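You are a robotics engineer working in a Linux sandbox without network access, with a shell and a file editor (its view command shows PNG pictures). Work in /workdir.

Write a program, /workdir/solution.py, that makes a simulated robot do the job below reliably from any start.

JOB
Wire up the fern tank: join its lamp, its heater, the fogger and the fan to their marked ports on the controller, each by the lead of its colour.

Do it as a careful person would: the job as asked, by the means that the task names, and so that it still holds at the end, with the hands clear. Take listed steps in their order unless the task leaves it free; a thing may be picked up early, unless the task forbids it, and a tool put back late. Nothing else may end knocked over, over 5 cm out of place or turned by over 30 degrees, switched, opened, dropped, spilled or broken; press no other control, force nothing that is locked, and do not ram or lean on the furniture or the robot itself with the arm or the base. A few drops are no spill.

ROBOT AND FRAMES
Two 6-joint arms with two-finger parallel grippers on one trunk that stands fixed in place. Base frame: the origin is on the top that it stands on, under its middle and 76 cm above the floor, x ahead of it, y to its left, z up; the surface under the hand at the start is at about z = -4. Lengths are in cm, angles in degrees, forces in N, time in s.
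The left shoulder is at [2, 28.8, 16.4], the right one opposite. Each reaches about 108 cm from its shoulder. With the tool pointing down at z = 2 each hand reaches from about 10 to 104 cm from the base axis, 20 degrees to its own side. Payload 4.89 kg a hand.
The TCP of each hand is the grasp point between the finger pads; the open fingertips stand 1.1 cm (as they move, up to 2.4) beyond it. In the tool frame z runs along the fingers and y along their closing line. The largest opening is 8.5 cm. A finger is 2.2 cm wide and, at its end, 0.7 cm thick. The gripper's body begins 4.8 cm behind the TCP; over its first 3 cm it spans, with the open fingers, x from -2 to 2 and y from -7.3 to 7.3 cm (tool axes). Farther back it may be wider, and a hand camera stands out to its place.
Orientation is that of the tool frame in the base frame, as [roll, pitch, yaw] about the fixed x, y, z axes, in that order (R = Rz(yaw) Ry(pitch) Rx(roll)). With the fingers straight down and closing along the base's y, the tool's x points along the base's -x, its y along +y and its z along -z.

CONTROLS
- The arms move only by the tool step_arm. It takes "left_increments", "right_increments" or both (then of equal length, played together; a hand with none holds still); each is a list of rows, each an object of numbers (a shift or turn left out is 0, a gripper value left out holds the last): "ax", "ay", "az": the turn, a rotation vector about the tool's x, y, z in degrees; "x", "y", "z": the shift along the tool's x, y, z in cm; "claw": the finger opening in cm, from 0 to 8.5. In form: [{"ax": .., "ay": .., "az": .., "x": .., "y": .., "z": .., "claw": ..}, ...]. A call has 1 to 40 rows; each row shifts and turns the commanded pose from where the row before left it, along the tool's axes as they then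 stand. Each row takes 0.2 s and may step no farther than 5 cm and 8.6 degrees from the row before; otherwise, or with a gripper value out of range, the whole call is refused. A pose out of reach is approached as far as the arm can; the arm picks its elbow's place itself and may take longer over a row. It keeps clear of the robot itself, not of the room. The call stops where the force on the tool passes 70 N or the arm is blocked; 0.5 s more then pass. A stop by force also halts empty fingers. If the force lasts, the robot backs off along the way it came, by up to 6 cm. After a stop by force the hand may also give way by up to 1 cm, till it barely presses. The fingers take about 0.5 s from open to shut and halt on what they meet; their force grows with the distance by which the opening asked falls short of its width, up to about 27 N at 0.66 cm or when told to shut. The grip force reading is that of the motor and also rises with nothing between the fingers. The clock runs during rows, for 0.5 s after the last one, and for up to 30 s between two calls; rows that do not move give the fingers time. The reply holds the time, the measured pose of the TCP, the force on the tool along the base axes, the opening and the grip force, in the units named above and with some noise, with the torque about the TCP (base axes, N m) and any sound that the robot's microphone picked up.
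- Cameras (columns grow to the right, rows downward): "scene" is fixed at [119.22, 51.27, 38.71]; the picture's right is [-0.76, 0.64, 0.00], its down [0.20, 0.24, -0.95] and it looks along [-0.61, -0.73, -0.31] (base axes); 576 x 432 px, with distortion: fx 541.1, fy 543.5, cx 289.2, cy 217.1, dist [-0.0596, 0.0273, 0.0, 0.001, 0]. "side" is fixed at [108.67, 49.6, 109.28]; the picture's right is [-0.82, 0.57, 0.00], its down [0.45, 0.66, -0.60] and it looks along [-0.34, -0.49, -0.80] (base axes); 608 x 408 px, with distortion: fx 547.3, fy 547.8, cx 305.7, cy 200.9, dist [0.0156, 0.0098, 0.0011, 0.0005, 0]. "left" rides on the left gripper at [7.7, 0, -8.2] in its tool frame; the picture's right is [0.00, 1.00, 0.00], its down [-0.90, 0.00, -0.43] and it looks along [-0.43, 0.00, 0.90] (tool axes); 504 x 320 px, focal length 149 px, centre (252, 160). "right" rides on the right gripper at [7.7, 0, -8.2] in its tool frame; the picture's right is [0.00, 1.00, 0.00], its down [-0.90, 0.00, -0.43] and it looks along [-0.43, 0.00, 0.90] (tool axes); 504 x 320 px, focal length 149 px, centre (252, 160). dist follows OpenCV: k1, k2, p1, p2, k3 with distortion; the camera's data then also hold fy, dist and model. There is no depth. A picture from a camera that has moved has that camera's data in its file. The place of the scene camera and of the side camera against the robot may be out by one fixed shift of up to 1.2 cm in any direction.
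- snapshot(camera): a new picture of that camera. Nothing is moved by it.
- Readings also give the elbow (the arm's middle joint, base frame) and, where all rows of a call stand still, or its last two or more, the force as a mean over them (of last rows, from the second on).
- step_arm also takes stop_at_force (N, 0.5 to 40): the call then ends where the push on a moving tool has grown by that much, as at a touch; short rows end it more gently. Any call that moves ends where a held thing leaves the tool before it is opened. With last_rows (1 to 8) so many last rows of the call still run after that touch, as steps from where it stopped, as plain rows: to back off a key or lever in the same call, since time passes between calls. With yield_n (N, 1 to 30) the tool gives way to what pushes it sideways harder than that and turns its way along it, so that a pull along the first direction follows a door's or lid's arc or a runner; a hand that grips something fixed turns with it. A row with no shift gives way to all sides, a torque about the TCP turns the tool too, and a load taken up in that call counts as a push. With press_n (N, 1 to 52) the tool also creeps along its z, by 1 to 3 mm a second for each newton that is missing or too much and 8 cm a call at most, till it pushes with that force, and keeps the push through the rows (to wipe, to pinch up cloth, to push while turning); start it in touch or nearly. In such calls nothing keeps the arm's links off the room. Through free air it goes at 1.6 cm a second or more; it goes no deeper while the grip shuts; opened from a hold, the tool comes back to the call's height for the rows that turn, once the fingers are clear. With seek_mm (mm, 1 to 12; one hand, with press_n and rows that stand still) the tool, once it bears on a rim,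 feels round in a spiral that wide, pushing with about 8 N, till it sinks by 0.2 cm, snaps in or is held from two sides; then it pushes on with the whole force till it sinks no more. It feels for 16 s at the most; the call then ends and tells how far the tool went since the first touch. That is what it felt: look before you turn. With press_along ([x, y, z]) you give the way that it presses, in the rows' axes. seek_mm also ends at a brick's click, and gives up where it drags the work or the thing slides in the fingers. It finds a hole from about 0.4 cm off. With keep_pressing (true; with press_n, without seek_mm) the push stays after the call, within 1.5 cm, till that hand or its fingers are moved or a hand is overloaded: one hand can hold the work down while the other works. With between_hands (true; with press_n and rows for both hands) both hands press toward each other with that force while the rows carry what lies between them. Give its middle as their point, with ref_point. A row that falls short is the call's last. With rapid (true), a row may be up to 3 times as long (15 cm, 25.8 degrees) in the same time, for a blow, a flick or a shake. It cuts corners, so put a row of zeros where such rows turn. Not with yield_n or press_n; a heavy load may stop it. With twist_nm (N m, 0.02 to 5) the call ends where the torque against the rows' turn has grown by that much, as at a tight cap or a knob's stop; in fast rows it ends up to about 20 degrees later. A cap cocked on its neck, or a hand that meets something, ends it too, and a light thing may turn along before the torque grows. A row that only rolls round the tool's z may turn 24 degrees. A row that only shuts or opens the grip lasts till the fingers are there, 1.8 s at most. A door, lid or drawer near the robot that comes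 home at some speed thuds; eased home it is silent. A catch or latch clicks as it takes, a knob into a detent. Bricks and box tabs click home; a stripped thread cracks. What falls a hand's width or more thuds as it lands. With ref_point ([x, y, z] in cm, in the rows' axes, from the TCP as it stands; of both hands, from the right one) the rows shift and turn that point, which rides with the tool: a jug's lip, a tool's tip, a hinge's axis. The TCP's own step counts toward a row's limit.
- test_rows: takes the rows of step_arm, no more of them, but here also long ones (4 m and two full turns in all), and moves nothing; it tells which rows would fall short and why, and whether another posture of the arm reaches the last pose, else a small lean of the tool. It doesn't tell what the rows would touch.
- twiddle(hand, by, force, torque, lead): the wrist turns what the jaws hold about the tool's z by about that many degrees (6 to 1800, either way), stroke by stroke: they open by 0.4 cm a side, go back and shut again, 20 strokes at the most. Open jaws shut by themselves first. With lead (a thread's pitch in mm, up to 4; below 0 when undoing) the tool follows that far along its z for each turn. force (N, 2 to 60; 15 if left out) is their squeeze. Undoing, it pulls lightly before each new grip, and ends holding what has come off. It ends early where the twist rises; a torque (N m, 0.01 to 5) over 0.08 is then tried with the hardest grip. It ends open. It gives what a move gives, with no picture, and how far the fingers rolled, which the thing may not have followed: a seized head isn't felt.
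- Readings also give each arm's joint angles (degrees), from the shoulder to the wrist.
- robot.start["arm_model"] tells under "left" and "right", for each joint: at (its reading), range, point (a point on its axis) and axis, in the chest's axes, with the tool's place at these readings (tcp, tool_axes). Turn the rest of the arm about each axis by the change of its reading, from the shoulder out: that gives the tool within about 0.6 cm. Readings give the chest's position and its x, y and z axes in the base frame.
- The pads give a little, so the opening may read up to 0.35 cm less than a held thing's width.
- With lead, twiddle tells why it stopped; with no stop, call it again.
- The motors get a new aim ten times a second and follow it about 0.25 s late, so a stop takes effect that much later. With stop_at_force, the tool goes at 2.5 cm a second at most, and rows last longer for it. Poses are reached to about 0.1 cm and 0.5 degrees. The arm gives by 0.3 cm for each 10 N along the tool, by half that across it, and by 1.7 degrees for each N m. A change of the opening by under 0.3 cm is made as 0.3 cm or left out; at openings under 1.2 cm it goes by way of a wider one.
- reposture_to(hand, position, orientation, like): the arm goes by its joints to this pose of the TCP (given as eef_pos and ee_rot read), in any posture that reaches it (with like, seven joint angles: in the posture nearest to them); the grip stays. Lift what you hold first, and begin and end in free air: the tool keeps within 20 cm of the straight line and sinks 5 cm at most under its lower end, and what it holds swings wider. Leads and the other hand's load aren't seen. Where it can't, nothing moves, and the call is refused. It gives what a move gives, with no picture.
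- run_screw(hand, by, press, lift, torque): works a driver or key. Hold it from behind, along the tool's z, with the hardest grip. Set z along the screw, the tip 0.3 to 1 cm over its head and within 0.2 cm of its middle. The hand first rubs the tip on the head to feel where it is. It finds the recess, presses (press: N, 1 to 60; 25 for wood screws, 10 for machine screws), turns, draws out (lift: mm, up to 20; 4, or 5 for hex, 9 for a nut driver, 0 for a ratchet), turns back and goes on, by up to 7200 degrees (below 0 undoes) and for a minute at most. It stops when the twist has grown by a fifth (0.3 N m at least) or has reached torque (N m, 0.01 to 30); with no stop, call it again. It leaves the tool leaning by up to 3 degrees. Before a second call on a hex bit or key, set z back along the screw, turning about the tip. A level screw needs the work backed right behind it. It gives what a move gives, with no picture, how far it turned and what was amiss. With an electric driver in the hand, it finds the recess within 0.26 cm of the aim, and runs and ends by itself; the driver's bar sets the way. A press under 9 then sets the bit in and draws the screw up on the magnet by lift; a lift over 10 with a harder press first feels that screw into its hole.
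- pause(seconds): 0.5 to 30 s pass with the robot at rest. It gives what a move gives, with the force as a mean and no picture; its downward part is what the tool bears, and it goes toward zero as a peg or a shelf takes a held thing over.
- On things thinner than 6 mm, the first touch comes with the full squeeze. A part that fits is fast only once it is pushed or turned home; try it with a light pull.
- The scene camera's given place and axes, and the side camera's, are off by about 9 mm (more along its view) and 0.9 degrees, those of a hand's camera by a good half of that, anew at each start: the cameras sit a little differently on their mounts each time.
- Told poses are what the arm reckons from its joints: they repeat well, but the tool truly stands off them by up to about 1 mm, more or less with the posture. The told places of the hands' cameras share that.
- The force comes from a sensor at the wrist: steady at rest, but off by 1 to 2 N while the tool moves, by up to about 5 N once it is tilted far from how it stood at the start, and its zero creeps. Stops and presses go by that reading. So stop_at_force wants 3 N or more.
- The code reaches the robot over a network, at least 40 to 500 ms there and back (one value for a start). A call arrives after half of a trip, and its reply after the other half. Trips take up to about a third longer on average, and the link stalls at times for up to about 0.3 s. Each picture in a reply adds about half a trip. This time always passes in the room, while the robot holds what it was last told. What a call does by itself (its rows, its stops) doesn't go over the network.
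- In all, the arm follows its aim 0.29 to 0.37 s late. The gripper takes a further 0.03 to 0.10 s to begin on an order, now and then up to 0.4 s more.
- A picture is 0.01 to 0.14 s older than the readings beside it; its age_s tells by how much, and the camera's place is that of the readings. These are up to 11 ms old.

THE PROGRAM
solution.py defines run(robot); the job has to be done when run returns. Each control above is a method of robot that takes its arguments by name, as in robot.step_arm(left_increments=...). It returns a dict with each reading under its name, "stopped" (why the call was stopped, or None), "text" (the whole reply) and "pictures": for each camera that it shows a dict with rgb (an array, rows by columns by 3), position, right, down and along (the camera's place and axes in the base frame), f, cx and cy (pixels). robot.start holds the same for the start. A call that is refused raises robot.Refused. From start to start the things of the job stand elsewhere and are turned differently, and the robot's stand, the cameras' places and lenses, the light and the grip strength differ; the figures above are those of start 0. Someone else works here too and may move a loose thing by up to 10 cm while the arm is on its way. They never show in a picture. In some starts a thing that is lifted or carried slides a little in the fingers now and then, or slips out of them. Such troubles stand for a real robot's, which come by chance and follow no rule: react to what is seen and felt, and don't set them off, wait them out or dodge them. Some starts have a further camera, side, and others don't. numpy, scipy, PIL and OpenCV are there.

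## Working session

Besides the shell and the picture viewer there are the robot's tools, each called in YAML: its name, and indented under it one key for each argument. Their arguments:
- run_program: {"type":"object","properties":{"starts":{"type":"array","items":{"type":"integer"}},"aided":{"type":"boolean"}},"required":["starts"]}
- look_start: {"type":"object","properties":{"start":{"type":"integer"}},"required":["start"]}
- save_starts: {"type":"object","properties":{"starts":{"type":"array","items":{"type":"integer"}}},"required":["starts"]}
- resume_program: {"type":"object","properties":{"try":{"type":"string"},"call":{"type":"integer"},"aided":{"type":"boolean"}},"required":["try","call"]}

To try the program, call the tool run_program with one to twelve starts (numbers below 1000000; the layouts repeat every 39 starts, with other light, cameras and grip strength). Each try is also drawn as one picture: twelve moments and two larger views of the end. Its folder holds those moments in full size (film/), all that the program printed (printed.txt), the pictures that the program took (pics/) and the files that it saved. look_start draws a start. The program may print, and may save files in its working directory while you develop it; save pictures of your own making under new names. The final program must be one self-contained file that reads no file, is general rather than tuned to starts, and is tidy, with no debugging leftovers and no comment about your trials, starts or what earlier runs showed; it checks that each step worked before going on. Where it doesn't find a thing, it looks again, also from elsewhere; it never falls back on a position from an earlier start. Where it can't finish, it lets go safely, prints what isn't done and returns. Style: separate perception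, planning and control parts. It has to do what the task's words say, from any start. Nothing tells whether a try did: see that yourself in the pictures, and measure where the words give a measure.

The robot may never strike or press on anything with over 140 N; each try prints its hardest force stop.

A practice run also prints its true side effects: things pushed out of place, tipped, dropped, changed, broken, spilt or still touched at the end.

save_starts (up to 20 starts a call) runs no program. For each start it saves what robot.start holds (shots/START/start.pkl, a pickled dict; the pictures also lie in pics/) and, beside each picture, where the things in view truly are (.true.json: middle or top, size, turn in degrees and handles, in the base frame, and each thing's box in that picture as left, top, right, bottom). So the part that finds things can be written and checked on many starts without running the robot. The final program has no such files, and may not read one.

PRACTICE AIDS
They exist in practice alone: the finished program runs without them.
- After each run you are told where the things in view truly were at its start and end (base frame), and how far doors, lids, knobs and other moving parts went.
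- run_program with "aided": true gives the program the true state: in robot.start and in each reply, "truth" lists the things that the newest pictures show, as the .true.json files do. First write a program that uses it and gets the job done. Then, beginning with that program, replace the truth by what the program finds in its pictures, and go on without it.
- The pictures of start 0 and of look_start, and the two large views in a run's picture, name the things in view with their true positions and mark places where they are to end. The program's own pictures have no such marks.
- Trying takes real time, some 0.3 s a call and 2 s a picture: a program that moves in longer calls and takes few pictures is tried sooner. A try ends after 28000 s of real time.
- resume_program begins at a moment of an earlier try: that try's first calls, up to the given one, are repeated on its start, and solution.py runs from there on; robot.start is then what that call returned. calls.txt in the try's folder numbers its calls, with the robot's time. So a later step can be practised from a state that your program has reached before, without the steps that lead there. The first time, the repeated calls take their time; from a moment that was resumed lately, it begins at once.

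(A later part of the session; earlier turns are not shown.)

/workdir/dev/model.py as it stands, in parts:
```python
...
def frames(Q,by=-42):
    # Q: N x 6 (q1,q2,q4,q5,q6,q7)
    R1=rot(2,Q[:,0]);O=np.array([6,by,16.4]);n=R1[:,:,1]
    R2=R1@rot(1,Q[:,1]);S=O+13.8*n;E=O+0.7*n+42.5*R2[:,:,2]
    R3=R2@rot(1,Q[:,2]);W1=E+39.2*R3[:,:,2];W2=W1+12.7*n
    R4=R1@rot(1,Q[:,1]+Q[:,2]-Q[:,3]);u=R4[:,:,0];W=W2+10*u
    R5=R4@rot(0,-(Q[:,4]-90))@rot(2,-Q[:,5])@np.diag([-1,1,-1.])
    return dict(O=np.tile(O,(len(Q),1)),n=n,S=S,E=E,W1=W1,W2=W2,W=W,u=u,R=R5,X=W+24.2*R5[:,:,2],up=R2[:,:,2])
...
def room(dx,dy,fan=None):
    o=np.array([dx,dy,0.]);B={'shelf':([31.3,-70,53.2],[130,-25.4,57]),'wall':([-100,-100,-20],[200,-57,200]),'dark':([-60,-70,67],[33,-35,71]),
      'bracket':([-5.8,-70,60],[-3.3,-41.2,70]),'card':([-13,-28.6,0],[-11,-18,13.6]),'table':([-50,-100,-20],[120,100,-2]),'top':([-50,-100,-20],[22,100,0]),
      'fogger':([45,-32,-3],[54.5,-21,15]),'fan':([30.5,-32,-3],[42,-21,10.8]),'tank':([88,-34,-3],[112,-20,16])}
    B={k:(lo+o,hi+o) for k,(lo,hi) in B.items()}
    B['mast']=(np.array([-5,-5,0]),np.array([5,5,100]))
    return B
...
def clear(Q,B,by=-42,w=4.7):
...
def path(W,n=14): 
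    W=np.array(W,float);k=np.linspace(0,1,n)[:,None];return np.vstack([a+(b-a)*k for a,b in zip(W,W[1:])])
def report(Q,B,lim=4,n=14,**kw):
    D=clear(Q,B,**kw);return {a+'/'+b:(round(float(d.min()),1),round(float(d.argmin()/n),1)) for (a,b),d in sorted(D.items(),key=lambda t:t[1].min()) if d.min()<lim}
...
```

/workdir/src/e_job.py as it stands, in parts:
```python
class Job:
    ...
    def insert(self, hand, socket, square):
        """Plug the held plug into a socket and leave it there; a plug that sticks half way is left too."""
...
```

```bash
cd /workdir && cat src/b_perc.py
```

```text
# ---------------------------------------------------------------------------
# Perception
# ---------------------------------------------------------------------------

# The least colour index of a thin lead; wood is itself somewhat yellow and red.
LEAD_TINT = {"yellow": 0.42, "red": 0.42, "blue": 0.22, "green": 0.22}


@dataclass
class Plug:
    colour: str
    middle: np.ndarray
    heading: float
    score: float


@dataclass(eq=False)
class Socket:
    """A marked socket; the heading is the way in, the housing a box in its axes from the hole."""
    colour: str
    hole: np.ndarray
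    heading: float
    name: str = ""
    device: str = ""
    housing: tuple = ()
    filled: bool = False


class Bench:
    """The board with its sockets, and the housings that the hands must keep clear of."""

    def __init__(self, labels):
        """`labels` holds the two sockets of each colour; the four closest together are the controller's."""
        def spread(choice):
            return np.ptp([socket.hole for socket in choice], axis=0).sum()

        ports = min(itertools.product(*labels.values()), key=spread)
        self.ports = {socket.colour: socket for socket in ports}
        self.inlets = {socket.colour: socket for pair in labels.values() for socket in pair if socket not in ports}
        self.sockets = [*self.ports.values(), *self.inlets.values()]
        for colour, name in DEVICES.items():
            port, inlet = self.ports[colour], self.inlets[colour]
            port.name, port.device, port.housing = f"controller's {name} port", "controller", HOUSINGS["port"]
            inlet.name, inlet.device, inlet.housing = name, "tank" if name in TANK_PARTS else name, HOUSINGS[name]
        holes = np.array([socket.hole for socket in self.sockets])
        spans = (holes[:, None] - holes).reshape(-1, 3)
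        spans = spans[spans[:, 0] > 10]
        self.heading = np.degrees(np.median(np.arctan2(spans[:, 1], spans[:, 0])))
        self.origin = np.mean([socket.hole for socket in ports], 0) * [1, 1, 0]
        for socket in self.sockets:
            socket.heading = self.heading - 90

    def move_device(self, socket, hole, heading):
        """Give a socket a new place; the other sockets of its device go along."""
        pivot, swing = socket.hole, heading - socket.heading
        for other in self.sockets:
            if other.device == socket.device:
                other.hole, other.heading = hole + level(swing) @ (other.hole - pivot), other.heading + swing

    def local(self, points):
        """Along the row of devices, out from their fronts and up, from the controller's middle."""
        return (points - self.origin) @ level(self.heading)

    def place(self, along, out, height):
        return self.origin + level(self.heading) @ [along, out, height]

    def in_front(self, points):
        """Whether the points lie out in front of the row of housings."""
        return (self.local(points)[..., 1] > 0) & (self.distance(points) > 0.3)

    def floor(self, points):
        flat = self.local(points)[..., :2]
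        return np.where(((flat > BOARD_OUTLINE[0]) & (flat < BOARD_OUTLINE[1])).all(-1), BOARD_Z, TABLE_Z)

    def ground(self, centre, reach, pitch, height):
        """A square grid of points round a place, at a height above the floor."""
        x, y = np.meshgrid(*(np.arange(c - reach, c + reach, pitch) for c in centre[:2]))
        return np.dstack([x, y, self.floor(np.dstack([x, y, 0 * x])) + height])

    def distance(self, points):
        """From each point to the nearest housing."""
        distances = []
        for socket in self.sockets:
            local = (points - socket.hole) @ level(socket.heading)
            beyond = np.maximum(socket.housing[0] - local, local - socket.housing[1])
            distances.append(np.linalg.norm(np.maximum(beyond, 0), axis=-1) + np.minimum(beyond.max(-1), 0))
        return np.min(distances, 0)


class View:
    """One picture of a hand camera, with the camera's corrected place."""

    def __init__(self, picture, tool, mount, opening):
        self.rgb = np.asarray(picture["rgb"], np.float32)[..., :3]
        self.focal = np.array([picture["f"], picture.get("fy", picture["f"])])
        self.centre = np.array([picture["cx"], picture["cy"]])
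        self.tool, self.opening = tool, opening
        self.remount(mount)
        self.covered = np.zeros(self.rgb.shape[:2], np.float32)
        self.cover([tool.points(corners) for corners in finger_parts(opening)])
        self.indices = {}

    def remount(self, mount):
        camera = self.tool.carrying(mount)
        self.position, self.axes = camera.position, camera.axes

    def project(self, points):
        local = (np.asarray(points) - self.position) @ self.axes
        return local[..., :2] / np.maximum(local[..., 2:], 0.1) * self.focal + self.centre

    def shows(self, points):
        """Whether the points lie in the picture and clear of the fingers."""
        u, v = np.moveaxis(self.project(points), -1, 0)
        height, width = self.rgb.shape[:2]
        inside = (u > 8) & (u < width - 8) & (v > 8) & (v < height - 8)
        return inside & (sample(self.covered, np.stack([u, v], -1)) < 0.5)

    def cover(self, parts):
        """Mark what the hand's own parts, each given by its corners, hide."""
        for corners in parts:
            hull = cv2.convexHull(np.round(self.project(corners)).astype(np.int32))
            cv2.fillConvexPoly(self.covered, hull, 1.0)
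        self.covered = cv2.dilate(self.covered, np.ones((7, 7), np.uint8))

    def ray(self, pixel):
        direction = self.axes @ np.append((np.asarray(pixel) - self.centre) / self.focal, 1.0)
        return direction / np.linalg.norm(direction)

    def index(self, colour):
        """How strongly each pixel shows the colour; independent of the light's strength."""
        if colour not in self.indices:
            r, g, b = cv2.split(cv2.GaussianBlur(self.rgb, (0, 0), 0.6))
            value = np.maximum(np.maximum(r, g), b) + 8
            if colour == "dark":
                self.indices[colour] = -value / np.median(value)
            else:
                self.indices[colour] = {
                    "yellow": 1.6 * (np.minimum(r, g) - b) - 0.22 * value,
                    "red": r - g - np.abs(g - b) + 0.08 * value,
                    "green": 1.5 * (g - np.maximum(r, b)) + 0.05 * value,
                    "blue": 1.3 * (b - (r + g) / 2) + 0.1 * value,
                }[colour] / value
        return self.indices[colour]


def sample(image, pixels):
    pixels = np.asarray(pixels)
    values = ndimage.map_coordinates(image, pixels.reshape(-1, 2).T[::-1], order=1, mode="nearest")
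    return values.reshape(pixels.shape[:-1])


def climb(score, start, steps):
    """The parameters near `start` with the highest score."""
    start, steps = np.asarray(start, float), np.asarray(steps, float)
    simplex = np.vstack([np.zeros(len(start)), np.eye(len(start))])
    found = minimize(lambda k: -score(start + k * steps), simplex[0], method="Nelder-Mead",
                     options={"initial_simplex": simplex, "xatol": 0.02, "fatol": 1e-4})
    return start + found.x * steps


def pad_edges(opening):
    """Points on the free edges of both finger pads: pairs along each edge, and a point inside."""
    tip, half = fingertip_reach(opening) - PAD_BEVEL, PAD_HALF_WIDTH
    first, second, inside = [], [], []
    for side in (-1, 1):
        inner, outer = side * opening / 2, side * (opening / 2 + PAD_THICKNESS)
        for a, b, count in (([half, inner, tip], [half, outer, tip], 8),
                            ([half, inner, tip], [-half, inner, tip], 8),
                            ([-half, inner, tip], [-half, inner, tip - 3.0], 8),
                            ([half, outer, tip], [half, outer, tip - 1.0], 4)):
            points = np.linspace(a, b, count + 4)
            first.append(points[2:-2])
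            second.append(points[3:-1])
            inside.append(np.tile([0.3, (inner + outer) / 2, tip - 1.0], (count, 1)))
    return np.array([np.vstack(part) for part in (first, second, inside)])


def calibrate_mount(views):
    """The camera's true pose on the hand, from the outline of the fingers, and how well that fits."""
    edges = [view.tool.points(pad_edges(view.opening)) for view in views]

    def mount(change):
        return Pose(CAMERA_PLACE + CAMERA_AXES @ change[:3], CAMERA_AXES @ turn([0.0, 0.0, change[3]]))

    def contrast(change, gap):
        scores = []
        for view, points in zip(views, edges):
            view.remount(mount(change))
            first, second, inside = view.project(points)
            normals = (second - first)[:, ::-1] * [1, -1]
            normals *= (np.sign(np.sum(normals * (first - inside), 1)) / np.linalg.norm(normals, axis=1))[:, None]
            inner, outer = sample(view.index("dark"), [first - gap * normals, first + gap * normals])
            scores.append(np.tanh(1.5 * (inner - outer)).mean())
        return np.mean(scores)

    across = np.arange(-1.6, 1.61, 0.2)
    grid = itertools.product(across, across, np.arange(-2.4, 2.41, 0.3), [0.0])
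    change = np.array(max(grid, key=lambda c: contrast(np.array(c), 2.5)))
    for gap in (2.0, 1.0):
        change = climb(lambda c: contrast(c, gap), change, [0.05 * gap] * 3 + [0.3 * gap])
    return mount(change), contrast(change, 2.0)


def label_points(margin):
    """Points just inside and just outside a label's edge, from its hole; x points into the hole."""
    def rim(beyond):
        sides = [[0, side * (LABEL_HALF_WIDTH + beyond), height]
                 for height in (-0.8, -0.3, 0.2, 0.7) for side in (-1, 1)]
        return sides + [[0, across, -LABEL_BELOW - beyond] for across in (-1.1, -0.4, 0.4, 1.1)]

    inside = rim(-margin) + [[0, across, 0.7] for across in (-0.6, 0.6)]
    outside = rim(margin) + [[0, across, LABEL_ABOVE + margin] for across in (-0.9, 0.9)]
    return np.array(inside), np.array(outside)


def label_score(views, colour, holes, heading, margin):
    """How well a label with its hole at each of `holes` fits the pictures that show that place."""
    inside, outside = (holes[..., None, :] + points @ level(heading).T for points in label_points(margin))
    total, count = 0.0, 0.0
    for view in views:
        image = np.clip(view.index(colour), 0.25, 0.75)
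        seen = view.shows(holes)
        step = sample(image, view.project(inside)) - sample(image, view.project(outside))
        total, count = total + seen * 2 * step.mean(-1), count + seen
    return total / np.maximum(count, min(len(views), 2))


def find_labels(views, colour, low, high, headings, most):
    """The best labels of a colour within a box, as (hole, heading)."""
    grid = np.stack(np.meshgrid(*(np.arange(a, b + 0.1, 0.9) for a, b in zip(low, high))), -1).reshape(-1, 3)
    coloured = sum(view.shows(grid) * (sample(view.index(colour), view.project(grid - 0.8 * UP)) > 0.4)
                   for view in views)
    grid = grid[coloured >= min(len(views), 2)]
    scores = np.array([label_score(views, colour, grid, heading, 0.6) for heading in headings])
    found = []
    while len(found) < most and scores.size and scores.max() > 0.4:
        k, i = np.unravel_index(scores.argmax(), scores.shape)
        hole = climb(lambda p: label_score(views, colour, p, headings[k], 0.4), grid[i], [0.4] * 3)
        if label_score(views, colour, hole, headings[k], 0.5) > 0.55:
            found.append((hole, headings[k]))
        scores[:, np.linalg.norm(grid - grid[i], axis=1) < 6] = 0
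    return found


def find_bench(views):
    """The bench, if the pictures show two labels of each colour."""
    labels = {colour: [Socket(colour, *label) for label in find_labels(views, colour, *LABEL_REGION, [-90], 2)]
              for colour in DEVICES}
    return Bench(labels) if all(len(pair) == 2 for pair in labels.values()) else None


def find_hole(view, colour, guess, heading, reach):
    """The ray through the dark hole on a label, looked for within `reach` of the guess."""
    pitch = 0.04
    span = np.arange(-reach - 1.0, reach + 1.01, pitch)
    across, height = np.meshgrid(span, span)
    points = guess + np.dstack([0 * across, across, height]) @ level(heading).T
    chroma = np.clip(view.index(colour), 0, None) * view.rgb.max(2)
    pixels = view.project(points)
    patch = cv2.GaussianBlur(sample(chroma, pixels), (0, 0), 0.17 / pitch)
    tint = cv2.GaussianBlur(sample(view.index(colour), pixels), (0, 0), 0.1 / pitch)
    around = [np.round(0.72 / pitch * np.array([np.cos(a), np.sin(a)])).astype(int)
              for a in np.radians(np.arange(0, 360, 45))]
    ring = np.array([np.roll(patch, shift, (0, 1)) for shift in around])
    on_label = np.min([np.roll(tint, shift, (0, 1)) for shift in around], 0) > 0.38
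    depth = (1 - patch / (ring.mean(0) + 1)) * on_label * (np.hypot(across, height) < reach)
    depth *= ring.min(0) > 0.6 * ring.mean(0)
    best = np.unravel_index(depth.argmax(), depth.shape)
    if depth[best] < 0.25 or patch[best] > ndimage.minimum_filter(patch, 7)[best] + 0.03 * ring.mean(0)[best]:
        return None
    weight = np.clip(depth - 0.6 * depth[best], 0, None) * (np.linalg.norm(points - points[best], axis=2) < 0.5)
    return view.ray(view.project(np.tensordot(weight, points, 2) / weight.sum()))


def meet(rays, guess, doubt):
    """The point nearest to all rays (origin, direction); `doubt` is how far off the guess may be."""
    normal, target = np.eye(3) / doubt ** 2, guess / doubt ** 2
    for origin, direction in rays:
        across = (np.eye(3) - np.outer(direction, direction)) / (0.005 * np.linalg.norm(guess - origin)) ** 2
        normal, target = normal + across, target + across @ origin
    return np.linalg.solve(normal, target)


def outline(view, corners, count=36):
    """Evenly spread points on the outline of a convex body, and the outward normals there."""
    hull = cv2.convexHull(view.project(corners).astype(np.float32))[:, 0].astype(float)
    edges = np.roll(hull, -1, 0) - hull
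    lengths = np.linalg.norm(edges, axis=1) + 1e-6
    ends = np.cumsum(lengths)
    along = (np.arange(count) + 0.5) / count * ends[-1]
    k = np.searchsorted(ends, along)
    tangents = edges[k] / lengths[k, None]
    return hull[k] + tangents * (along - ends[k] + lengths[k])[:, None], tangents[:, ::-1] * [1, -1]


def plug_score(views, colour, middle, axes, margin):
    """How well a plug's body, x toward its tip, fits the pictures."""
    half = np.array([PLUG_LENGTH, PLUG_WIDTH - 0.1, PLUG_WIDTH - 0.1]) / 2
    corners = middle + box_corners(-half, half) @ axes.T
    scores = []
    for view in views:
        points, normals = outline(view, corners)
        gap = max(0.8, margin * view.focal[0] / np.linalg.norm(middle - view.position))
        inner, outer = sample(view.index(colour), [points - gap * normals, points + gap * normals])
        scores.append(np.mean(np.tanh(2 * (inner - outer)) * np.clip(inner / 0.4, 0, 1)))
    return np.mean(scores)


def cable_score(views, colour, middle, axes):
    """How surely a cable leaves the plug's rear end."""
    behind = np.arange(0.6, 4.0, 0.3)[:, None]
    aside = np.linspace(-1, 1, 15) * (0.1 + 0.35 * behind)
    points = middle + np.dstack([0 * aside - PLUG_LENGTH / 2 - behind, aside, 0 * aside - 0.1 * behind]) @ axes.T
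    return np.mean([np.clip(sample(view.index(colour), view.project(points)).max(1), 0.2, 0.6) for view in views])


def fit_plug(views, colour, guess):
    """Fit a plug that lies level at the height of the guess."""
    def pose(p):
        return np.append(p[:2], guess[2]), level(p[2])

    def score(p, margin):
        return plug_score(views, colour, *pose(p), margin)

    best = max((np.append(guess[:2] + shift * level(heading)[:2, 0], heading)
                for heading in range(0, 180, 15) for shift in (-0.6, 0.0, 0.6)), key=lambda p: score(p, 0.3))
    for margin in (0.3, 0.12):
        best = climb(lambda p: score(p, margin), best, [margin, margin, 20 * margin])
    best = max((best, best + [0, 0, 180]), key=lambda p: cable_score(views, colour, *pose(p)))
    return Plug(colour, pose(best)[0], wrap(best[2]), score(best, 0.25))


def find_plugs(views, colour, bench, centre, reach):
    """The loose plugs of a colour within `reach` of a place, best first."""
    pitch = 0.15
    ground = bench.ground(centre, reach, pitch, PLUG_WIDTH / 2)
    seen = np.array([view.shows(ground) for view in views])
    tint = np.array([sample(view.index(colour), view.project(ground)) > 0.4 for view in views])
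    solid = (tint | ~seen).all(0) & seen.any(0) & bench.in_front(ground)
    thickness = ndimage.gaussian_filter(ndimage.distance_transform_edt(solid) * pitch, 2)
    peaks = (thickness > 0.34) & (thickness < 1.3) & (thickness == ndimage.maximum_filter(thickness, 21))
    fits = [fit_plug([view for view in views if view.shows(guess)], colour, guess) for guess in ground[peaks][:16]]
    found = []
    for plug in sorted(fits, key=lambda fit: -fit.score):
        if plug.score > 0.45 and all(np.linalg.norm(plug.middle - other.middle) > 2.5 for other in found):
            found.append(plug)
    return found


def blend_fits(close, earlier):
    """A picture from behind tells a plug's place along its axis poorly; an earlier fit that agrees helps."""
    axes = level(close.heading)
    along, across, _ = (earlier.middle - close.middle) @ axes
    if abs(along) < 1.6 and abs(across) < 0.8 and abs(wrap(close.heading - earlier.heading)) < 25:
        close.middle = close.middle + 0.85 * along * axes[:, 0]
    return close


def lead_marks(views, colour, points):
    """For each picture, whether it shows a lead of the colour at each of the points."""
    def tint(view):
        image = view.index(colour)
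        if colour == "yellow":
            # The blurred edge of a green lead on wood looks yellow.
            image = image * (ndimage.maximum_filter(view.index("green"), 5) < LEAD_TINT["green"])
        return ndimage.maximum_filter(image, 3)

    return np.array([sample(tint(view), view.project(points)) > LEAD_TINT[colour] for view in views])


def find_litter(views, colour, bench, centre, reach):
    """Places on the ground, within `reach` of a place, that leads of the other colours cover."""
    ground = bench.ground(centre, reach, 0.25, CABLE_WIDTH / 2)
    seen = np.array([view.shows(ground) for view in views])
    marks = np.array([lead_marks(views, other, ground) for other in DEVICES if other != colour])
    return ground[(marks | ~seen).all(1).any(0) & seen.any(0) & bench.in_front(ground)]


def find_cable(views, plug, bench):
    """Places where a plug's own cable lies on the ground, clear of other leads, with its heading; nearest first."""
    pitch = 0.2
    ground = bench.ground(plug.middle, 18, pitch, CABLE_WIDTH / 2)
    distances = np.linalg.norm(ground - plug.middle, axis=2)
    marks = lead_marks(views, plug.colour, ground)
    pieces = ndimage.label(marks[0] | (distances < 1.5), np.ones((3, 3)))[0]
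    cable = pieces == pieces.flat[distances.argmin()]
    others = np.any([lead_marks(views, other, ground) for other in DEVICES if other != plug.colour], (0, 1))
    free = cable & marks.all(0) & (ndimage.distance_transform_edt(~others) * pitch > 1.8)
    found = []
    for distance in range(4, 17, 2):
        stretch = ground[free & (np.abs(distances - distance) < 1)]
        if len(stretch) > 12:
            spread, axes = np.linalg.eigh(np.cov(stretch[:, :2].T))
            if spread[0] < 0.1 < spread[1]:
                found.append((stretch.mean(0), np.degrees(np.arctan2(axes[1, 1], axes[0, 1]))))
    return found


def sign_of_slide(views, colour, held):
    """How much better the held plug fits the pictures well off its supposed place in the fingers than near it."""
    def score(view, shift, pitch):
        plug = view.tool.carrying(held)
        across = np.cross(plug.position - view.position, plug.axes[:, 1])
        middle = plug.position + shift * across / np.linalg.norm(across)
        return plug_score([view], colour, middle, plug.axes @ turn([0, pitch, 0]), 0.12)

    shifts = np.arange(-1.4, 1.41, 0.07)
    scores = np.array([np.mean([score(view, shift, pitch) for view in views for pitch in (-4, 4)]) for shift in shifts])
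    return scores.max() - scores[np.abs(shifts) < 0.33].max()


def sight_hole(view, socket, reach):
    """The ray through a socket's hole, if the picture shows it from near by and from the front."""
    sight = socket.hole - view.position
    distance = np.linalg.norm(sight)
    if view.shows(socket.hole) and distance < 32 and sight @ level(socket.heading)[:, 0] > 0.45 * distance:
        return find_hole(view, socket.colour, socket.hole, socket.heading, reach)
    return None


def measure_hole(views, socket, sightings=2):
    """Where a socket's hole is, if enough of the pictures show it; else None."""
    rays = [(view.position, sight_hole(view, socket, 1.5)) for view in views]
    rays = [ray for ray in rays if ray[1] is not None]
    return meet(rays, socket.hole, 0.75) if len(rays) >= sightings else None


def measure_heading(views, socket, noise):
    """The way into a socket, from the direction of its label's lower edge; a change within `noise` is ignored."""
    headings = socket.heading + np.arange(-30, 30.1, 0.5)
    across, height = np.meshgrid(np.linspace(-1.4, 1.4, 15), np.arange(-0.5, 0.51, 0.04) - LABEL_BELOW)
    edge = np.dstack([0 * across, across, height])
    points = np.array([socket.hole + edge @ level(heading).T for heading in headings])
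    scores = 0 * headings
    for view in views:
        tint = sample(view.index(socket.colour), view.project(points)) * view.shows(points).all(1, keepdims=True)
        scores += (tint[:, 5:] - tint[:, :-5]).mean(2).max(1)
    best = headings[scores.argmax()]
    return best if abs(best - socket.heading) > noise else socket.heading


def find_socket_again(views, socket, bench):
    """Look round a socket's last known place for its label, in case the device has been moved."""
    reach = np.array([12.0, 12.0, 0.0])
    twin = next(other for other in bench.sockets if other.colour == socket.colour and other is not socket)
    headings = bench.heading - 90 + np.arange(-45, 46, 15)
    for label in find_labels(views, socket.colour, socket.hole - reach, socket.hole + reach, headings, 2):
        found = Socket(socket.colour, *label)
        if np.linalg.norm(found.hole - twin.hole) > 3:
            hole = measure_hole(views, found)
            found.hole = found.hole if hole is None else hole
            bench.move_device(socket, found.hole, measure_heading(views, found, 0))
            return


def refine_mount(mount, views, sockets):
    """Adjust the camera's pose about the fingertips, and the holes, until the rays through each hole meet."""
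    sights = [(view, k, sight_hole(view, socket, 1.5)) for view in views for k, socket in enumerate(sockets)]
    sights = [(view, k, view.project(view.position + ray)) for view, k, ray in sights if ray is not None]
    pivot = np.array([0.0, 0.0, fingertip_reach(PLUG_WIDTH)])
    holes = np.array([socket.hole for socket in sockets])
    doubts = np.array([0.1, 0.1, 0.15] + [0.8] * 3 + [1.0] * holes.size)

    def moved(change):
        swing = mount.axes @ turn(change[3:6]) @ mount.axes.T
        return Pose(pivot + swing @ (mount.position - pivot) + mount.axes @ change[:3], swing @ mount.axes)

    def errors(change):
        places = holes + change[6:].reshape(-1, 3)
        for view in views:
            view.remount(moved(change))
        misses = [(view.project(places[k]) - pixel) / 0.3 for view, k, pixel in sights]
        return np.concatenate([*misses, change / doubts])

    change = least_squares(errors, 0 * doubts, loss="soft_l1").x
    for socket, shift in zip(sockets, change[6:].reshape(-1, 3)):
        socket.hole = socket.hole + shift
    return moved(change)
```

```bash
cd /workdir && ls; ls dev; python dev/starts.py | grep -v '^L' | head -80; cat dev/model.py
```

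```text
dev
old
pics
runs
shots
solution.py
src
start0
aim.py
along.pkl
ba.py
c.py
chk.py
clear.py
collect.py
cols.py
cov.py
crowd.py
exp1.py
fault.py
fault2.py
fault3.py
fitb.py
gap.py
head.py
inh.py
kin.py
lay.py
lg.py
lib.py
lib2.py
lit.py
m1.png
mk
mkf
model.py
mont.py
old_marks.py
optroute.py
ortho.py
poses.py
probe_def.py
pushes.py
reach.py
route_def.py
rt.py
skews.py
spy.py
starts.pkl
starts.py
summ.py
t.py
t1.py
t2.py
t3.py
t4.py
t5.py
t_along.py
t_head.py
t_tr.py
t_wide.py
tri.py
tri2.py
v.py
z.png
z2.png
zoom.py
(-5, -5) [-23.9 -21.4   0.  126.5 105.4  89.9 -23.8] [41.16, -42.86, 21.58] ['208'] 1
(-5, -5) [-19.7 -23.7   0.  127.9 104.3  89.8 -19.5] [39.71, -39.71, 21.55] ['207', '221', '246', '286', '299', '325', '338', '494'] 9
(-5, -5) [-17.6 -22.2   0.  127.  104.9  90.  -17.7] [40.46, -38.9, 21.53] ['12', '324', '559'] 3
(-5, -5) [-14.3 -19.4   0.  125.4 106.   90.  -14.3] [41.86, -37.29, 21.47] ['441'] 1
(-5, -5) [-17.4 -21.9   0.  126.9 105.   90.  -17.4] [40.58, -38.77, 21.52] ['247'] 1
(-5, -5) [ -4.7 -26.9   0.  129.6 102.6  90.   -4.7] [35.98, -30.98, 21.5] ['285', '598'] 2
(-5, -5) [ -2.6 -24.9   0.  128.5 103.6  90.1  -2.6] [36.84, -29.98, 21.53] ['377', '519', '597'] 3
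(-5, -5) [ 0.000e+00 -2.210e+01  0.000e+00  1.270e+02  1.049e+02  9.000e+01
 -1.000e-01] [37.88, -28.6, 21.49] ['13', '363', '364', '416', '442', '572'] 6
(-5, -5) [  1.6 -20.4   0.  126.  105.6  90.    1.6] [38.54, -27.71, 21.48] ['260', '402', '480', '520', '533'] 5
(-5, -5) [  5.4 -35.3   0.  114.   78.8  90.    5.4] [28.54, -26.38, 34.54] ['455', '481'] 2
(-5, -5) [  5.4 -35.4   0.  114.1  78.7  90.    5.4] [28.47, -26.41, 34.48] ['168'] 1
(-5, -5) [  5.6 -36.3   0.  130.4  94.2  90.    5.5] [28.57, -26.35, 23.61] ['26'] 1
(-5, 0) [-21.  -27.2   0.  136.9 109.6  90.  -21. ] [36.4, -39.27, 16.77] ['3', '19', '28', '29', '214', '222', '224', '237'] 21
(-5, 0) [-15.1 -20.    0.  125.7 105.8  90.  -15.2] [41.55, -37.73, 21.5] ['27'] 1
(-5, 0) [-13.7 -18.8   0.  125.  106.2  89.9 -13.5] [42.2, -37.01, 21.5] ['315'] 1
(-5, 0) [ -3.9 -26.2   0.  129.2 103.   90.1  -3.9] [36.27, -30.65, 21.53] ['223', '261'] 2
(-5, 0) [ -3.6 -25.9   0.  129.  103.2  90.   -3.6] [36.45, -30.48, 21.53] ['15', '210', '263', '627'] 4
(0, 0) [ -4.9 -27.3   0.  129.8 102.5  90.   -4.9] [35.87, -31.12, 21.49] ['6', '35', '36', '47', '232', '607', '616', '620'] 9
(0, 0) [ -3.7 -26.    0.  129.1 103.1  90.   -3.7] [36.36, -30.52, 21.5] ['1', '204', '217', '218', '233'] 5
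(0, 0) [  0.5   0.8   0.  116.5 117.   90.1   0.5] [51.19, -28.29, 16.62] ['2', '4', '5', '7', '9', '10', '14', '17'] 50
(0, 0) [  9.5 -30.6   0.  131.3 100.7  90.    9.5] [30.29, -24.31, 21.51] ['11', '16', '31', '225', '230', '576'] 6
(0, 0) [ 10.  -29.6   0.  130.8 101.   89.9  10.2] [30.62, -23.99, 21.49] ['219'] 1
(0, 0) [ 14.4   5.1   0.  111.8 116.9  90.   14.3] [49.87, -16.93, 16.75] ['0', '624'] 2
{(np.float64(6.0), np.float64(-42.0), np.float64(0.0))} {(np.float64(0.0), np.float64(0.0), np.float64(16.0))}
import sys,pickle,json,glob,numpy as np
sys.path.insert(0,'/workdir/dev')
from kin import *
np.set_printoptions(precision=1,suppress=True,linewidth=170)
def rot(ax,deg):
    t=np.radians(deg);c,s=np.cos(t),np.sin(t);R=np.zeros(t.shape+(3,3));i,j,k=ax,(ax+1)%3,(ax+2)%3
    R[...,i,i]=1;R[...,j,j]=c;R[...,k,k]=c;R[...,j,k]=-s;R[...,k,j]=s;return R
def frames(Q,by=-42):
    # Q: N x 6 (q1,q2,q4,q5,q6,q7)
    R1=rot(2,Q[:,0]);O=np.array([6,by,16.4]);n=R1[:,:,1]
    R2=R1@rot(1,Q[:,1]);S=O+13.8*n;E=O+0.7*n+42.5*R2[:,:,2]
    R3=R2@rot(1,Q[:,2]);W1=E+39.2*R3[:,:,2];W2=W1+12.7*n
    R4=R1@rot(1,Q[:,1]+Q[:,2]-Q[:,3]);u=R4[:,:,0];W=W2+10*u
    R5=R4@rot(0,-(Q[:,4]-90))@rot(2,-Q[:,5])@np.diag([-1,1,-1.])
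    return dict(O=np.tile(O,(len(Q),1)),n=n,S=S,E=E,W1=W1,W2=W2,W=W,u=u,R=R5,X=W+24.2*R5[:,:,2],up=R2[:,:,2])
def caps(Q,by=-42,w=4.7):
    F=frames(Q,by);n=F['n'];R=F['R'];X=F['X'];T=lambda *v:X+R@np.array(v,float)
    C={'base':(F['O']+[0,0,2],F['O']-[0,0,12],6.2),'shoulder':(F['O']+3.8*n,F['O']+15.8*n,6),'upper':(F['S'],F['S']+40*F['up'],5),'elbow':(F['E']+2*n,F['E']+14*n,5.5),
     'fore':(F['E'],F['W1'],3.8),'w1':(F['W1']-2*n,F['W1']+12*n,4),'w2':(F['W2']-F['u'],F['W']+F['u'],4),'w3':(T(0,0,-26.2),T(0,0,-9),4.2),
     'cam':(T(3,0,-11),T(7.7,0,-8.7),2.0),'box':(T(-4.5,0,-11.5),T(-4.5,0,-9),2.2),'body':(T(0,-w-.6,-6.3),T(0,w+.6,-6.3),2),'f1':(T(0,w,0.3),T(0,w,-5),1.1),'f2':(T(0,-w,0.3),T(0,-w,-5),1.1)}
    k=np.linspace(0,1,12)[None,:,None]
    return {nm:(a[:,None]*(1-k)+b[:,None]*k,r) for nm,(a,b,r) in C.items()}
def boxd(P,lo,hi):
    d=np.maximum(np.array(lo)-P,P-np.array(hi))
    return (np.linalg.norm(np.maximum(d,0),axis=-1)+np.minimum(d.max(-1),0)).min(-1)
def room(dx,dy,fan=None):
    o=np.array([dx,dy,0.]);B={'shelf':([31.3,-70,53.2],[130,-25.4,57]),'wall':([-100,-100,-20],[200,-57,200]),'dark':([-60,-70,67],[33,-35,71]),
      'bracket':([-5.8,-70,60],[-3.3,-41.2,70]),'card':([-13,-28.6,0],[-11,-18,13.6]),'table':([-50,-100,-20],[120,100,-2]),'top':([-50,-100,-20],[22,100,0]),
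      'fogger':([45,-32,-3],[54.5,-21,15]),'fan':([30.5,-32,-3],[42,-21,10.8]),'tank':([88,-34,-3],[112,-20,16])}
    B={k:(lo+o,hi+o) for k,(lo,hi) in B.items()}
    B['mast']=(np.array([-5,-5,0]),np.array([5,5,100]))
    return B
SELF=[(a,b) for a in ('w2','w3','cam','box','body','f1','f2') for b in ('base','shoulder','upper')]+[(a,'fore') for a in ('cam','box','body','f1','f2')]+[('w1','base'),('w1','shoulder'),('w1','upper')]
def clear(Q,B,by=-42,w=4.7):
    C=caps(Q,by,w);D={}
    for nm,(P,r) in C.items():
        if nm=='base': continue
        for b,(lo,hi) in B.items():
            if nm=='shoulder' and b not in('card','wall'): continue
            if b=='bracket':
                dx=np.maximum(np.maximum(lo[0]-P[...,0],P[...,0]-hi[0]),0);dn=np.maximum((P[...,1]-hi[1])-(P[...,2]-lo[2]),0)*.707
                D[nm,b]=np.hypot(dx,dn).min(-1)-r
            else: D[nm,b]=boxd(P,lo,hi)-r
    for a,b in SELF:
        D[a,b]=np.linalg.norm(C[a][0][:,::2,None]-C[b][0][:,None],axis=-1).min((1,2))-C[a][1]-C[b][1]
    return D
six=lambda q:np.array(q)[[0,1,3,4,5,6]]
def path(W,n=14): 
    W=np.array(W,float);k=np.linspace(0,1,n)[:,None];return np.vstack([a+(b-a)*k for a,b in zip(W,W[1:])])
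def report(Q,B,lim=4,n=14,**kw):
    D=clear(Q,B,**kw);return {a+'/'+b:(round(float(d.min()),1),round(float(d.argmin()/n),1)) for (a,b),d in sorted(D.items(),key=lambda t:t[1].min()) if d.min()<lim}
if __name__=='__main__':
    st=pickle.load(open('/workdir/shots/0/start.pkl','rb'));a=Arm(st['arm_model']['right'],np.array(st['chest position']))
    q=np.array([20,30,0,70,130,60,25.]);x,R,P,A=a.fk(q);F=frames(six(q)[None]);print(x,F['X'],np.abs(R-F['R'][0]).max())
    for o,q in (((0,0),[-3.5,-25.4,131.8,127.7,77.2,-3.6]),((-5,0),[-3.4,-25.5,131.9,130.4,75.9,-3.5]),((-5,-5),[6,-35.8,133.2,120.8,76.5,5.9]),
       ((0,0),[29.9,-4.2,147.8,198,59.8,0]),((0,0),[10,-4.9,148,198,60,0]),((0,0),[-10.1,-6.8,148,196,60,0]),((0,0),[10.1,-23.2,148,179.6,60,0]),((0,0),[0,-20.2,148,184,60,0]),((0,0),[-9.9,-18.1,148,184.7,60,0]),((0,0),[-18.4,-15.9,148,187.5,60,0]),((0,0),[-26,-11,148,192,60,0])):
        print(q,report(np.array([q]),room(*o),3))
    for o,q in (((0,0),[14.4,5.1,111.8,116.9,90,14]),((0,0),[0.5,.8,116.5,117,90,0]),((0,0),[-3.7,-26,129.1,103.1,90,-3.7]),((0,0),[9.5,-30.6,131.3,100.7,90,9.5]),((-5,0),[-21,-27.2,136.9,109.6,90,-21]),((-5,0),[-3.6,-25.9,129,103,90,-3.6]),((-5,-5),[-17.6,-22.2,127,105,90,-17.6]),((-5,-5),[0,-22.1,127,105,90,0]),((-5,-5),[5.6,-36.3,130.4,94.2,90,5.6])):
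        print('start',q,report(np.array([q]),room(*o),3))
```

```bash
cd /workdir && cat > dev/rt2.py <<'E'
import sys; sys.path.insert(0,'/workdir/dev')
from model import *
def P(b,s,e,p,sd,sp): return [b,s,e,s+e+p,sd,sp]
def route(q,new):
    b,s,e,_,_,sp=q
    pre=[]
    if new and s+e<92:
        pre=[P(b+1,s-6,e+6,0,90,sp),P(b+1,s-6,138,0,90,sp)]
        e=130
    return [q]+pre+[P(b,s,e+15,45,80,sp),P(b,s,156,70,70,0),P(-36,s,156,70,62,0),P(-36,-9,156.5,75,62,0)]
for q in ([5.4,-35.4,114.1,78.7,90,5.4],[5.6,-36.3,130.4,94.2,90,5.5]):
  for new in (0,1):
    W=route(q,new)
    print(q,new)
    for k,(a,b) in enumerate(zip(W,W[1:])):
        print('  ',k,b,report(path([a,b]),room(-5,-5),4.5), frames(np.array([b],float))['X'])
E
python dev/rt2.py
```

```text
[5.4, -35.4, 114.1, 78.7, 90, 5.4] 0
   0 [5.4, -35.4, 129.1, 138.7, 80, 5.4] {'w3/shelf': (-0.7, 0.9), 'w2/shelf': (-0.2, 0.6), 'w1/shelf': (1.7, 0.5), 'fore/shelf': (2.1, 0.5), 'fore/bracket': (3.6, 0.0), 'w1/dark': (4.3, 0.0), 'fore/dark': (4.5, 0.0)} [[ 42.6 -20.9  38.7]]
   1 [5.4, -35.4, 156, 190.6, 70, 0] {'w3/shelf': (-0.6, 0.0), 'w2/shelf': (-0.2, 0.1), 'w1/shelf': (3.4, 0.0), 'fore/shelf': (3.8, 0.0)} [[ 37.7 -17.2  32.7]]
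   2 [-36, -35.4, 156, 190.6, 62, 0] {} [[ 46.9 -41.1  33.2]]
   3 [-36, -9, 156.5, 222.5, 62, 0] {'elbow/dark': (4.0, 0.9)} [[ 51.  -44.1  29.4]]
[5.4, -35.4, 114.1, 78.7, 90, 5.4] 1
   0 [6.4, -41.4, 120.1, 78.69999999999999, 90, 5.4] {'w3/shelf': (-0.2, 0.0), 'w2/shelf': (-0.0, 0.4), 'w1/shelf': (2.6, 0.0), 'fore/shelf': (3.0, 0.0), 'fore/bracket': (3.6, 0.0), 'w1/dark': (4.3, 0.0), 'fore/dark': (4.5, 0.0)} [[ 24.7 -26.4  31.8]]
   1 [6.4, -41.4, 138, 96.6, 90, 5.4] {'w3/shelf': (-0.0, 0.4), 'w2/shelf': (0.1, 0.1)} [[ 25.2 -26.4  19.6]]
   2 [5.4, -35.4, 145, 154.6, 80, 5.4] {'w3/shelf': (3.6, 0.6)} [[ 40.4 -21.1  28.1]]
   3 [5.4, -35.4, 156, 190.6, 70, 0] {'w3/shelf': (4.1, 0.0)} [[ 37.7 -17.2  32.7]]
   4 [-36, -35.4, 156, 190.6, 62, 0] {} [[ 46.9 -41.1  33.2]]
   5 [-36, -9, 156.5, 222.5, 62, 0] {'elbow/dark': (4.0, 0.9)} [[ 51.  -44.1  29.4]]
[5.6, -36.3, 130.4, 94.2, 90, 5.5] 0
   0 [5.6, -36.3, 145.4, 154.10000000000002, 80, 5.5] {'w3/shelf': (1.1, 0.0), 'w2/shelf': (2.6, 0.0), 'w1/shelf': (4.3, 0.0)} [[ 39.9 -21.   28. ]]
   1 [5.6, -36.3, 156, 189.7, 70, 0] {'w3/shelf': (4.4, 0.0)} [[ 37.4 -17.1  32.8]]
   2 [-36, -36.3, 156, 189.7, 62, 0] {} [[ 46.8 -41.   33.3]]
   3 [-36, -9, 156.5, 222.5, 62, 0] {'elbow/dark': (4.0, 0.9)} [[ 51.  -44.1  29.4]]
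[5.6, -36.3, 130.4, 94.2, 90, 5.5] 1
   0 [5.6, -36.3, 145.4, 154.10000000000002, 80, 5.5] {'w3/shelf': (1.1, 0.0), 'w2/shelf': (2.6, 0.0), 'w1/shelf': (4.3, 0.0)} [[ 39.9 -21.   28. ]]
   1 [5.6, -36.3, 156, 189.7, 70, 0] {'w3/shelf': (4.4, 0.0)} [[ 37.4 -17.1  32.8]]
   2 [-36, -36.3, 156, 189.7, 62, 0] {} [[ 46.8 -41.   33.3]]
   3 [-36, -9, 156.5, 222.5, 62, 0] {'elbow/dark': (4.0, 0.9)} [[ 51.  -44.1  29.4]]
```

```bash
cd /workdir && ls runs | tail -30; cat runs/*045_start168*/printed.txt | tail -20; cat runs/*045_start147*/printed.txt | tail -40
```

```text
043_start124
043_start126
043_start127
043_start128
043_start129
043_start130
044_start131
044_start133
044_start134
044_start135
044_start136
044_start138
044_start139
044_start140
044_start141
044_start142
044_start143
044_start144
045_start125
045_start137
045_start146
045_start147
045_start148
045_start149
045_start151
045_start152
045_start153
045_start154
045_start155
045_start168
 ! #21   row 8 ( leant
 ! #22    leant
Stopped: the right arm met something.
Not done: no plug in the controller's lamp port, the controller's heater port, the controller's fogger port, the controller's fan port, the lamp, the heater, the fogger, the fan.
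end 36.5 s 22 calls; filled 0
 ! #85 insert  row 16  
 ! #86 insert  row 9 ( 
 ! #87 insert  row 5 ( 
 ! #89 insert  row 11  
 ! #90 insert  row 7 ( 
Taking the blue lead again: the fingers missed the plug.
 DRAG #195
Taking the blue lead again: the plug could not be taken where it lay.
 ! #296 find thud  
 DRAG #311
Taking the yellow lead again: the plug could not be taken where it lay.
 DRAG #321
Taking the yellow lead again: the plug could not be taken where it lay.
 DRAG #331
Taking the yellow lead again: the plug could not be taken where it lay.
 DRAG #341
Taking the yellow lead again: the plug could not be taken where it lay.
 DRAG #351
Taking the yellow lead again: the plug could not be taken where it lay.
 DRAG #361
Taking the yellow lead again: the plug could not be taken where it lay.
 DRAG #371
Taking the yellow lead again: the plug could not be taken where it lay.
 DRAG #395
Taking the yellow lead again: the plug could not be taken where it lay.
 DRAG #405
Taking the yellow lead again: the plug could not be taken where it lay.
 ! #413 drag_clear   leant
 ! #414 drag_clear   leant
Taking the yellow lead again: the right arm met something.
 DRAG #426
Taking the yellow lead again: the plug could not be taken where it lay.
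 DRAG #436
Taking the yellow lead again: the plug could not be taken where it lay.
 DRAG #446
Taking the yellow lead again: the plug could not be taken where it lay.
 DRAG #456
Taking the yellow lead again: the plug could not be taken where it lay.
Not done: no plug in the lamp.
end 894.9 s 469 calls; filled 7
```

```bash
cd /workdir && cat > dev/rt2.py <<'E'
import sys; sys.path.insert(0,'/workdir/dev')
from model import *
def P(b,s,e,p,sd,sp): return [b,s,e,s+e+p,sd,sp]
q=[5.4,-35.4,114.1,78.7,90,5.4]
b,s,e,_,_,sp=q
for db,ds,de,side in ((3,-4,6,90),(4,-3,8,90),(5,-2,8,90),(3,-3,10,90),(3,0,8,90),(3,-2,20,90),(4,0,20,90)):
    W=[q,P(b+db,s+ds,e+de,0,side,sp),P(b+db,s+ds,136,0,side,sp),P(b,s,145,45,80,sp)]
    print(db,ds,de)
    for k,(a,c) in enumerate(zip(W,W[1:])):
        D=clear(path([a,c],5),room(-5,-5))
        print('  ',k,{n[0]+'/'+n[1]:d.round(1).tolist() for n,d in D.items() if d.min()<4})
E
python dev/rt2.py
```

```text
3 -4 6
   0 {'fore/shelf': [3.0, 3.4, 3.9, 4.5, 5.0], 'fore/bracket': [3.6, 3.8, 4.0, 4.2, 4.3], 'w1/shelf': [2.6, 3.0, 3.5, 4.0, 4.5], 'w2/shelf': [0.1, 0.2, 0.3, 0.6, 0.9], 'w3/shelf': [-0.2, 0.0, 0.2, 0.4, 0.7]}
   1 {'w2/shelf': [0.9, 0.9, 1.8, 3.6, 5.8], 'w3/shelf': [0.7, 0.7, 0.8, 2.0, 3.9]}
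   2 {'w3/shelf': [3.9, 3.5, 3.3, 3.5, 4.1]}
4 -3 8
   0 {'fore/shelf': [3.0, 3.2, 3.5, 3.8, 4.2], 'fore/bracket': [3.6, 3.8, 3.9, 4.1, 4.3], 'w1/shelf': [2.6, 2.7, 3.0, 3.3, 3.7], 'w2/shelf': [0.1, 0.2, 0.5, 0.9, 1.3], 'w3/shelf': [-0.2, 0.1, 0.5, 0.8, 1.1]}
   1 {'w1/shelf': [3.7, 3.7, 4.4, 5.8, 7.7], 'w2/shelf': [1.3, 1.5, 2.6, 4.2, 6.2], 'w3/shelf': [1.1, 1.1, 1.5, 2.7, 4.3]}
   2 {'w3/shelf': [4.3, 3.8, 3.5, 3.5, 4.1]}
5 -2 8
   0 {'fore/shelf': [3.0, 3.0, 3.2, 3.4, 3.6], 'fore/bracket': [3.6, 3.7, 3.8, 3.9, 4.0], 'w1/shelf': [2.6, 2.6, 2.7, 2.9, 3.1], 'w2/shelf': [0.1, 0.3, 0.7, 1.2, 1.7], 'w3/shelf': [-0.2, 0.3, 0.7, 1.2, 1.6]}
   1 {'fore/shelf': [3.6, 3.7, 4.6, 6.1, 8.0], 'fore/bracket': [4.0, 4.2, 4.5, 4.8, 5.1], 'w1/shelf': [3.1, 3.1, 4.1, 5.6, 7.5], 'w2/shelf': [1.7, 1.9, 3.0, 4.6, 6.5], 'w3/shelf': [1.6, 1.6, 2.0, 3.1, 4.8]}
   2 {'w3/shelf': [4.8, 4.2, 3.7, 3.6, 4.1]}
3 -3 10
   0 {'fore/shelf': [3.0, 3.1, 3.4, 3.7, 4.1], 'fore/bracket': [3.6, 3.9, 4.2, 4.5, 4.7], 'w1/shelf': [2.6, 2.7, 2.9, 3.2, 3.6], 'w2/shelf': [0.1, 0.0, 0.4, 0.6, 0.9], 'w3/shelf': [-0.2, 0.0, 0.3, 0.5, 0.8]}
   1 {'w1/shelf': [3.6, 3.9, 4.8, 6.1, 7.7], 'w2/shelf': [0.9, 1.5, 2.7, 4.3, 6.0], 'w3/shelf': [0.8, 0.8, 1.4, 2.6, 4.1]}
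   2 {'w3/shelf': [4.1, 3.7, 3.4, 3.5, 4.1]}
3 0 8
   0 {'fore/shelf': [3.0, 2.6, 2.4, 2.3, 2.2], 'fore/bracket': [3.6, 3.7, 3.8, 3.9, 3.9], 'w1/shelf': [2.6, 2.2, 2.0, 1.8, 1.8], 'w2/shelf': [0.1, 0.1, 0.3, 0.6, 0.9], 'w3/shelf': [-0.2, 0.1, 0.4, 0.7, 1.0]}
   1 {'fore/shelf': [2.2, 2.6, 3.8, 5.6, 7.7], 'fore/bracket': [3.9, 4.2, 4.5, 4.8, 5.1], 'w1/shelf': [1.8, 2.1, 3.4, 5.2, 7.3], 'w2/shelf': [0.9, 1.4, 2.8, 4.6, 6.6], 'w3/shelf': [1.0, 1.1, 1.7, 3.0, 4.8]}
   2 {'w3/shelf': [4.8, 4.2, 3.7, 3.6, 4.1]}
3 -2 20
   0 {'fore/shelf': [3.0, 2.7, 2.8, 4.3, 6.8], 'fore/bracket': [3.6, 4.2, 4.7, 5.1, 5.5], 'w1/shelf': [2.6, 2.2, 2.4, 3.9, 6.4], 'w2/shelf': [0.1, 0.1, 0.4, 2.3, 5.0], 'w3/shelf': [-0.2, 0.1, 0.4, 1.2, 3.3]}
   1 {'w3/shelf': [3.3, 3.6, 3.8, 4.1, 4.3]}
   2 {'w3/shelf': [4.3, 3.8, 3.5, 3.5, 4.1]}
4 0 20
   0 {'fore/shelf': [3.0, 2.3, 2.3, 3.9, 6.6], 'fore/bracket': [3.6, 4.1, 4.3, 4.5, 4.7], 'w1/shelf': [2.6, 1.9, 1.8, 3.4, 6.2], 'w2/shelf': [0.1, 0.2, 0.7, 2.8, 5.7], 'w3/shelf': [-0.2, 0.2, 0.7, 1.7, 4.0]}
   1 {}
   2 {'w3/shelf': [5.0, 4.3, 3.8, 3.6, 4.1]}
```

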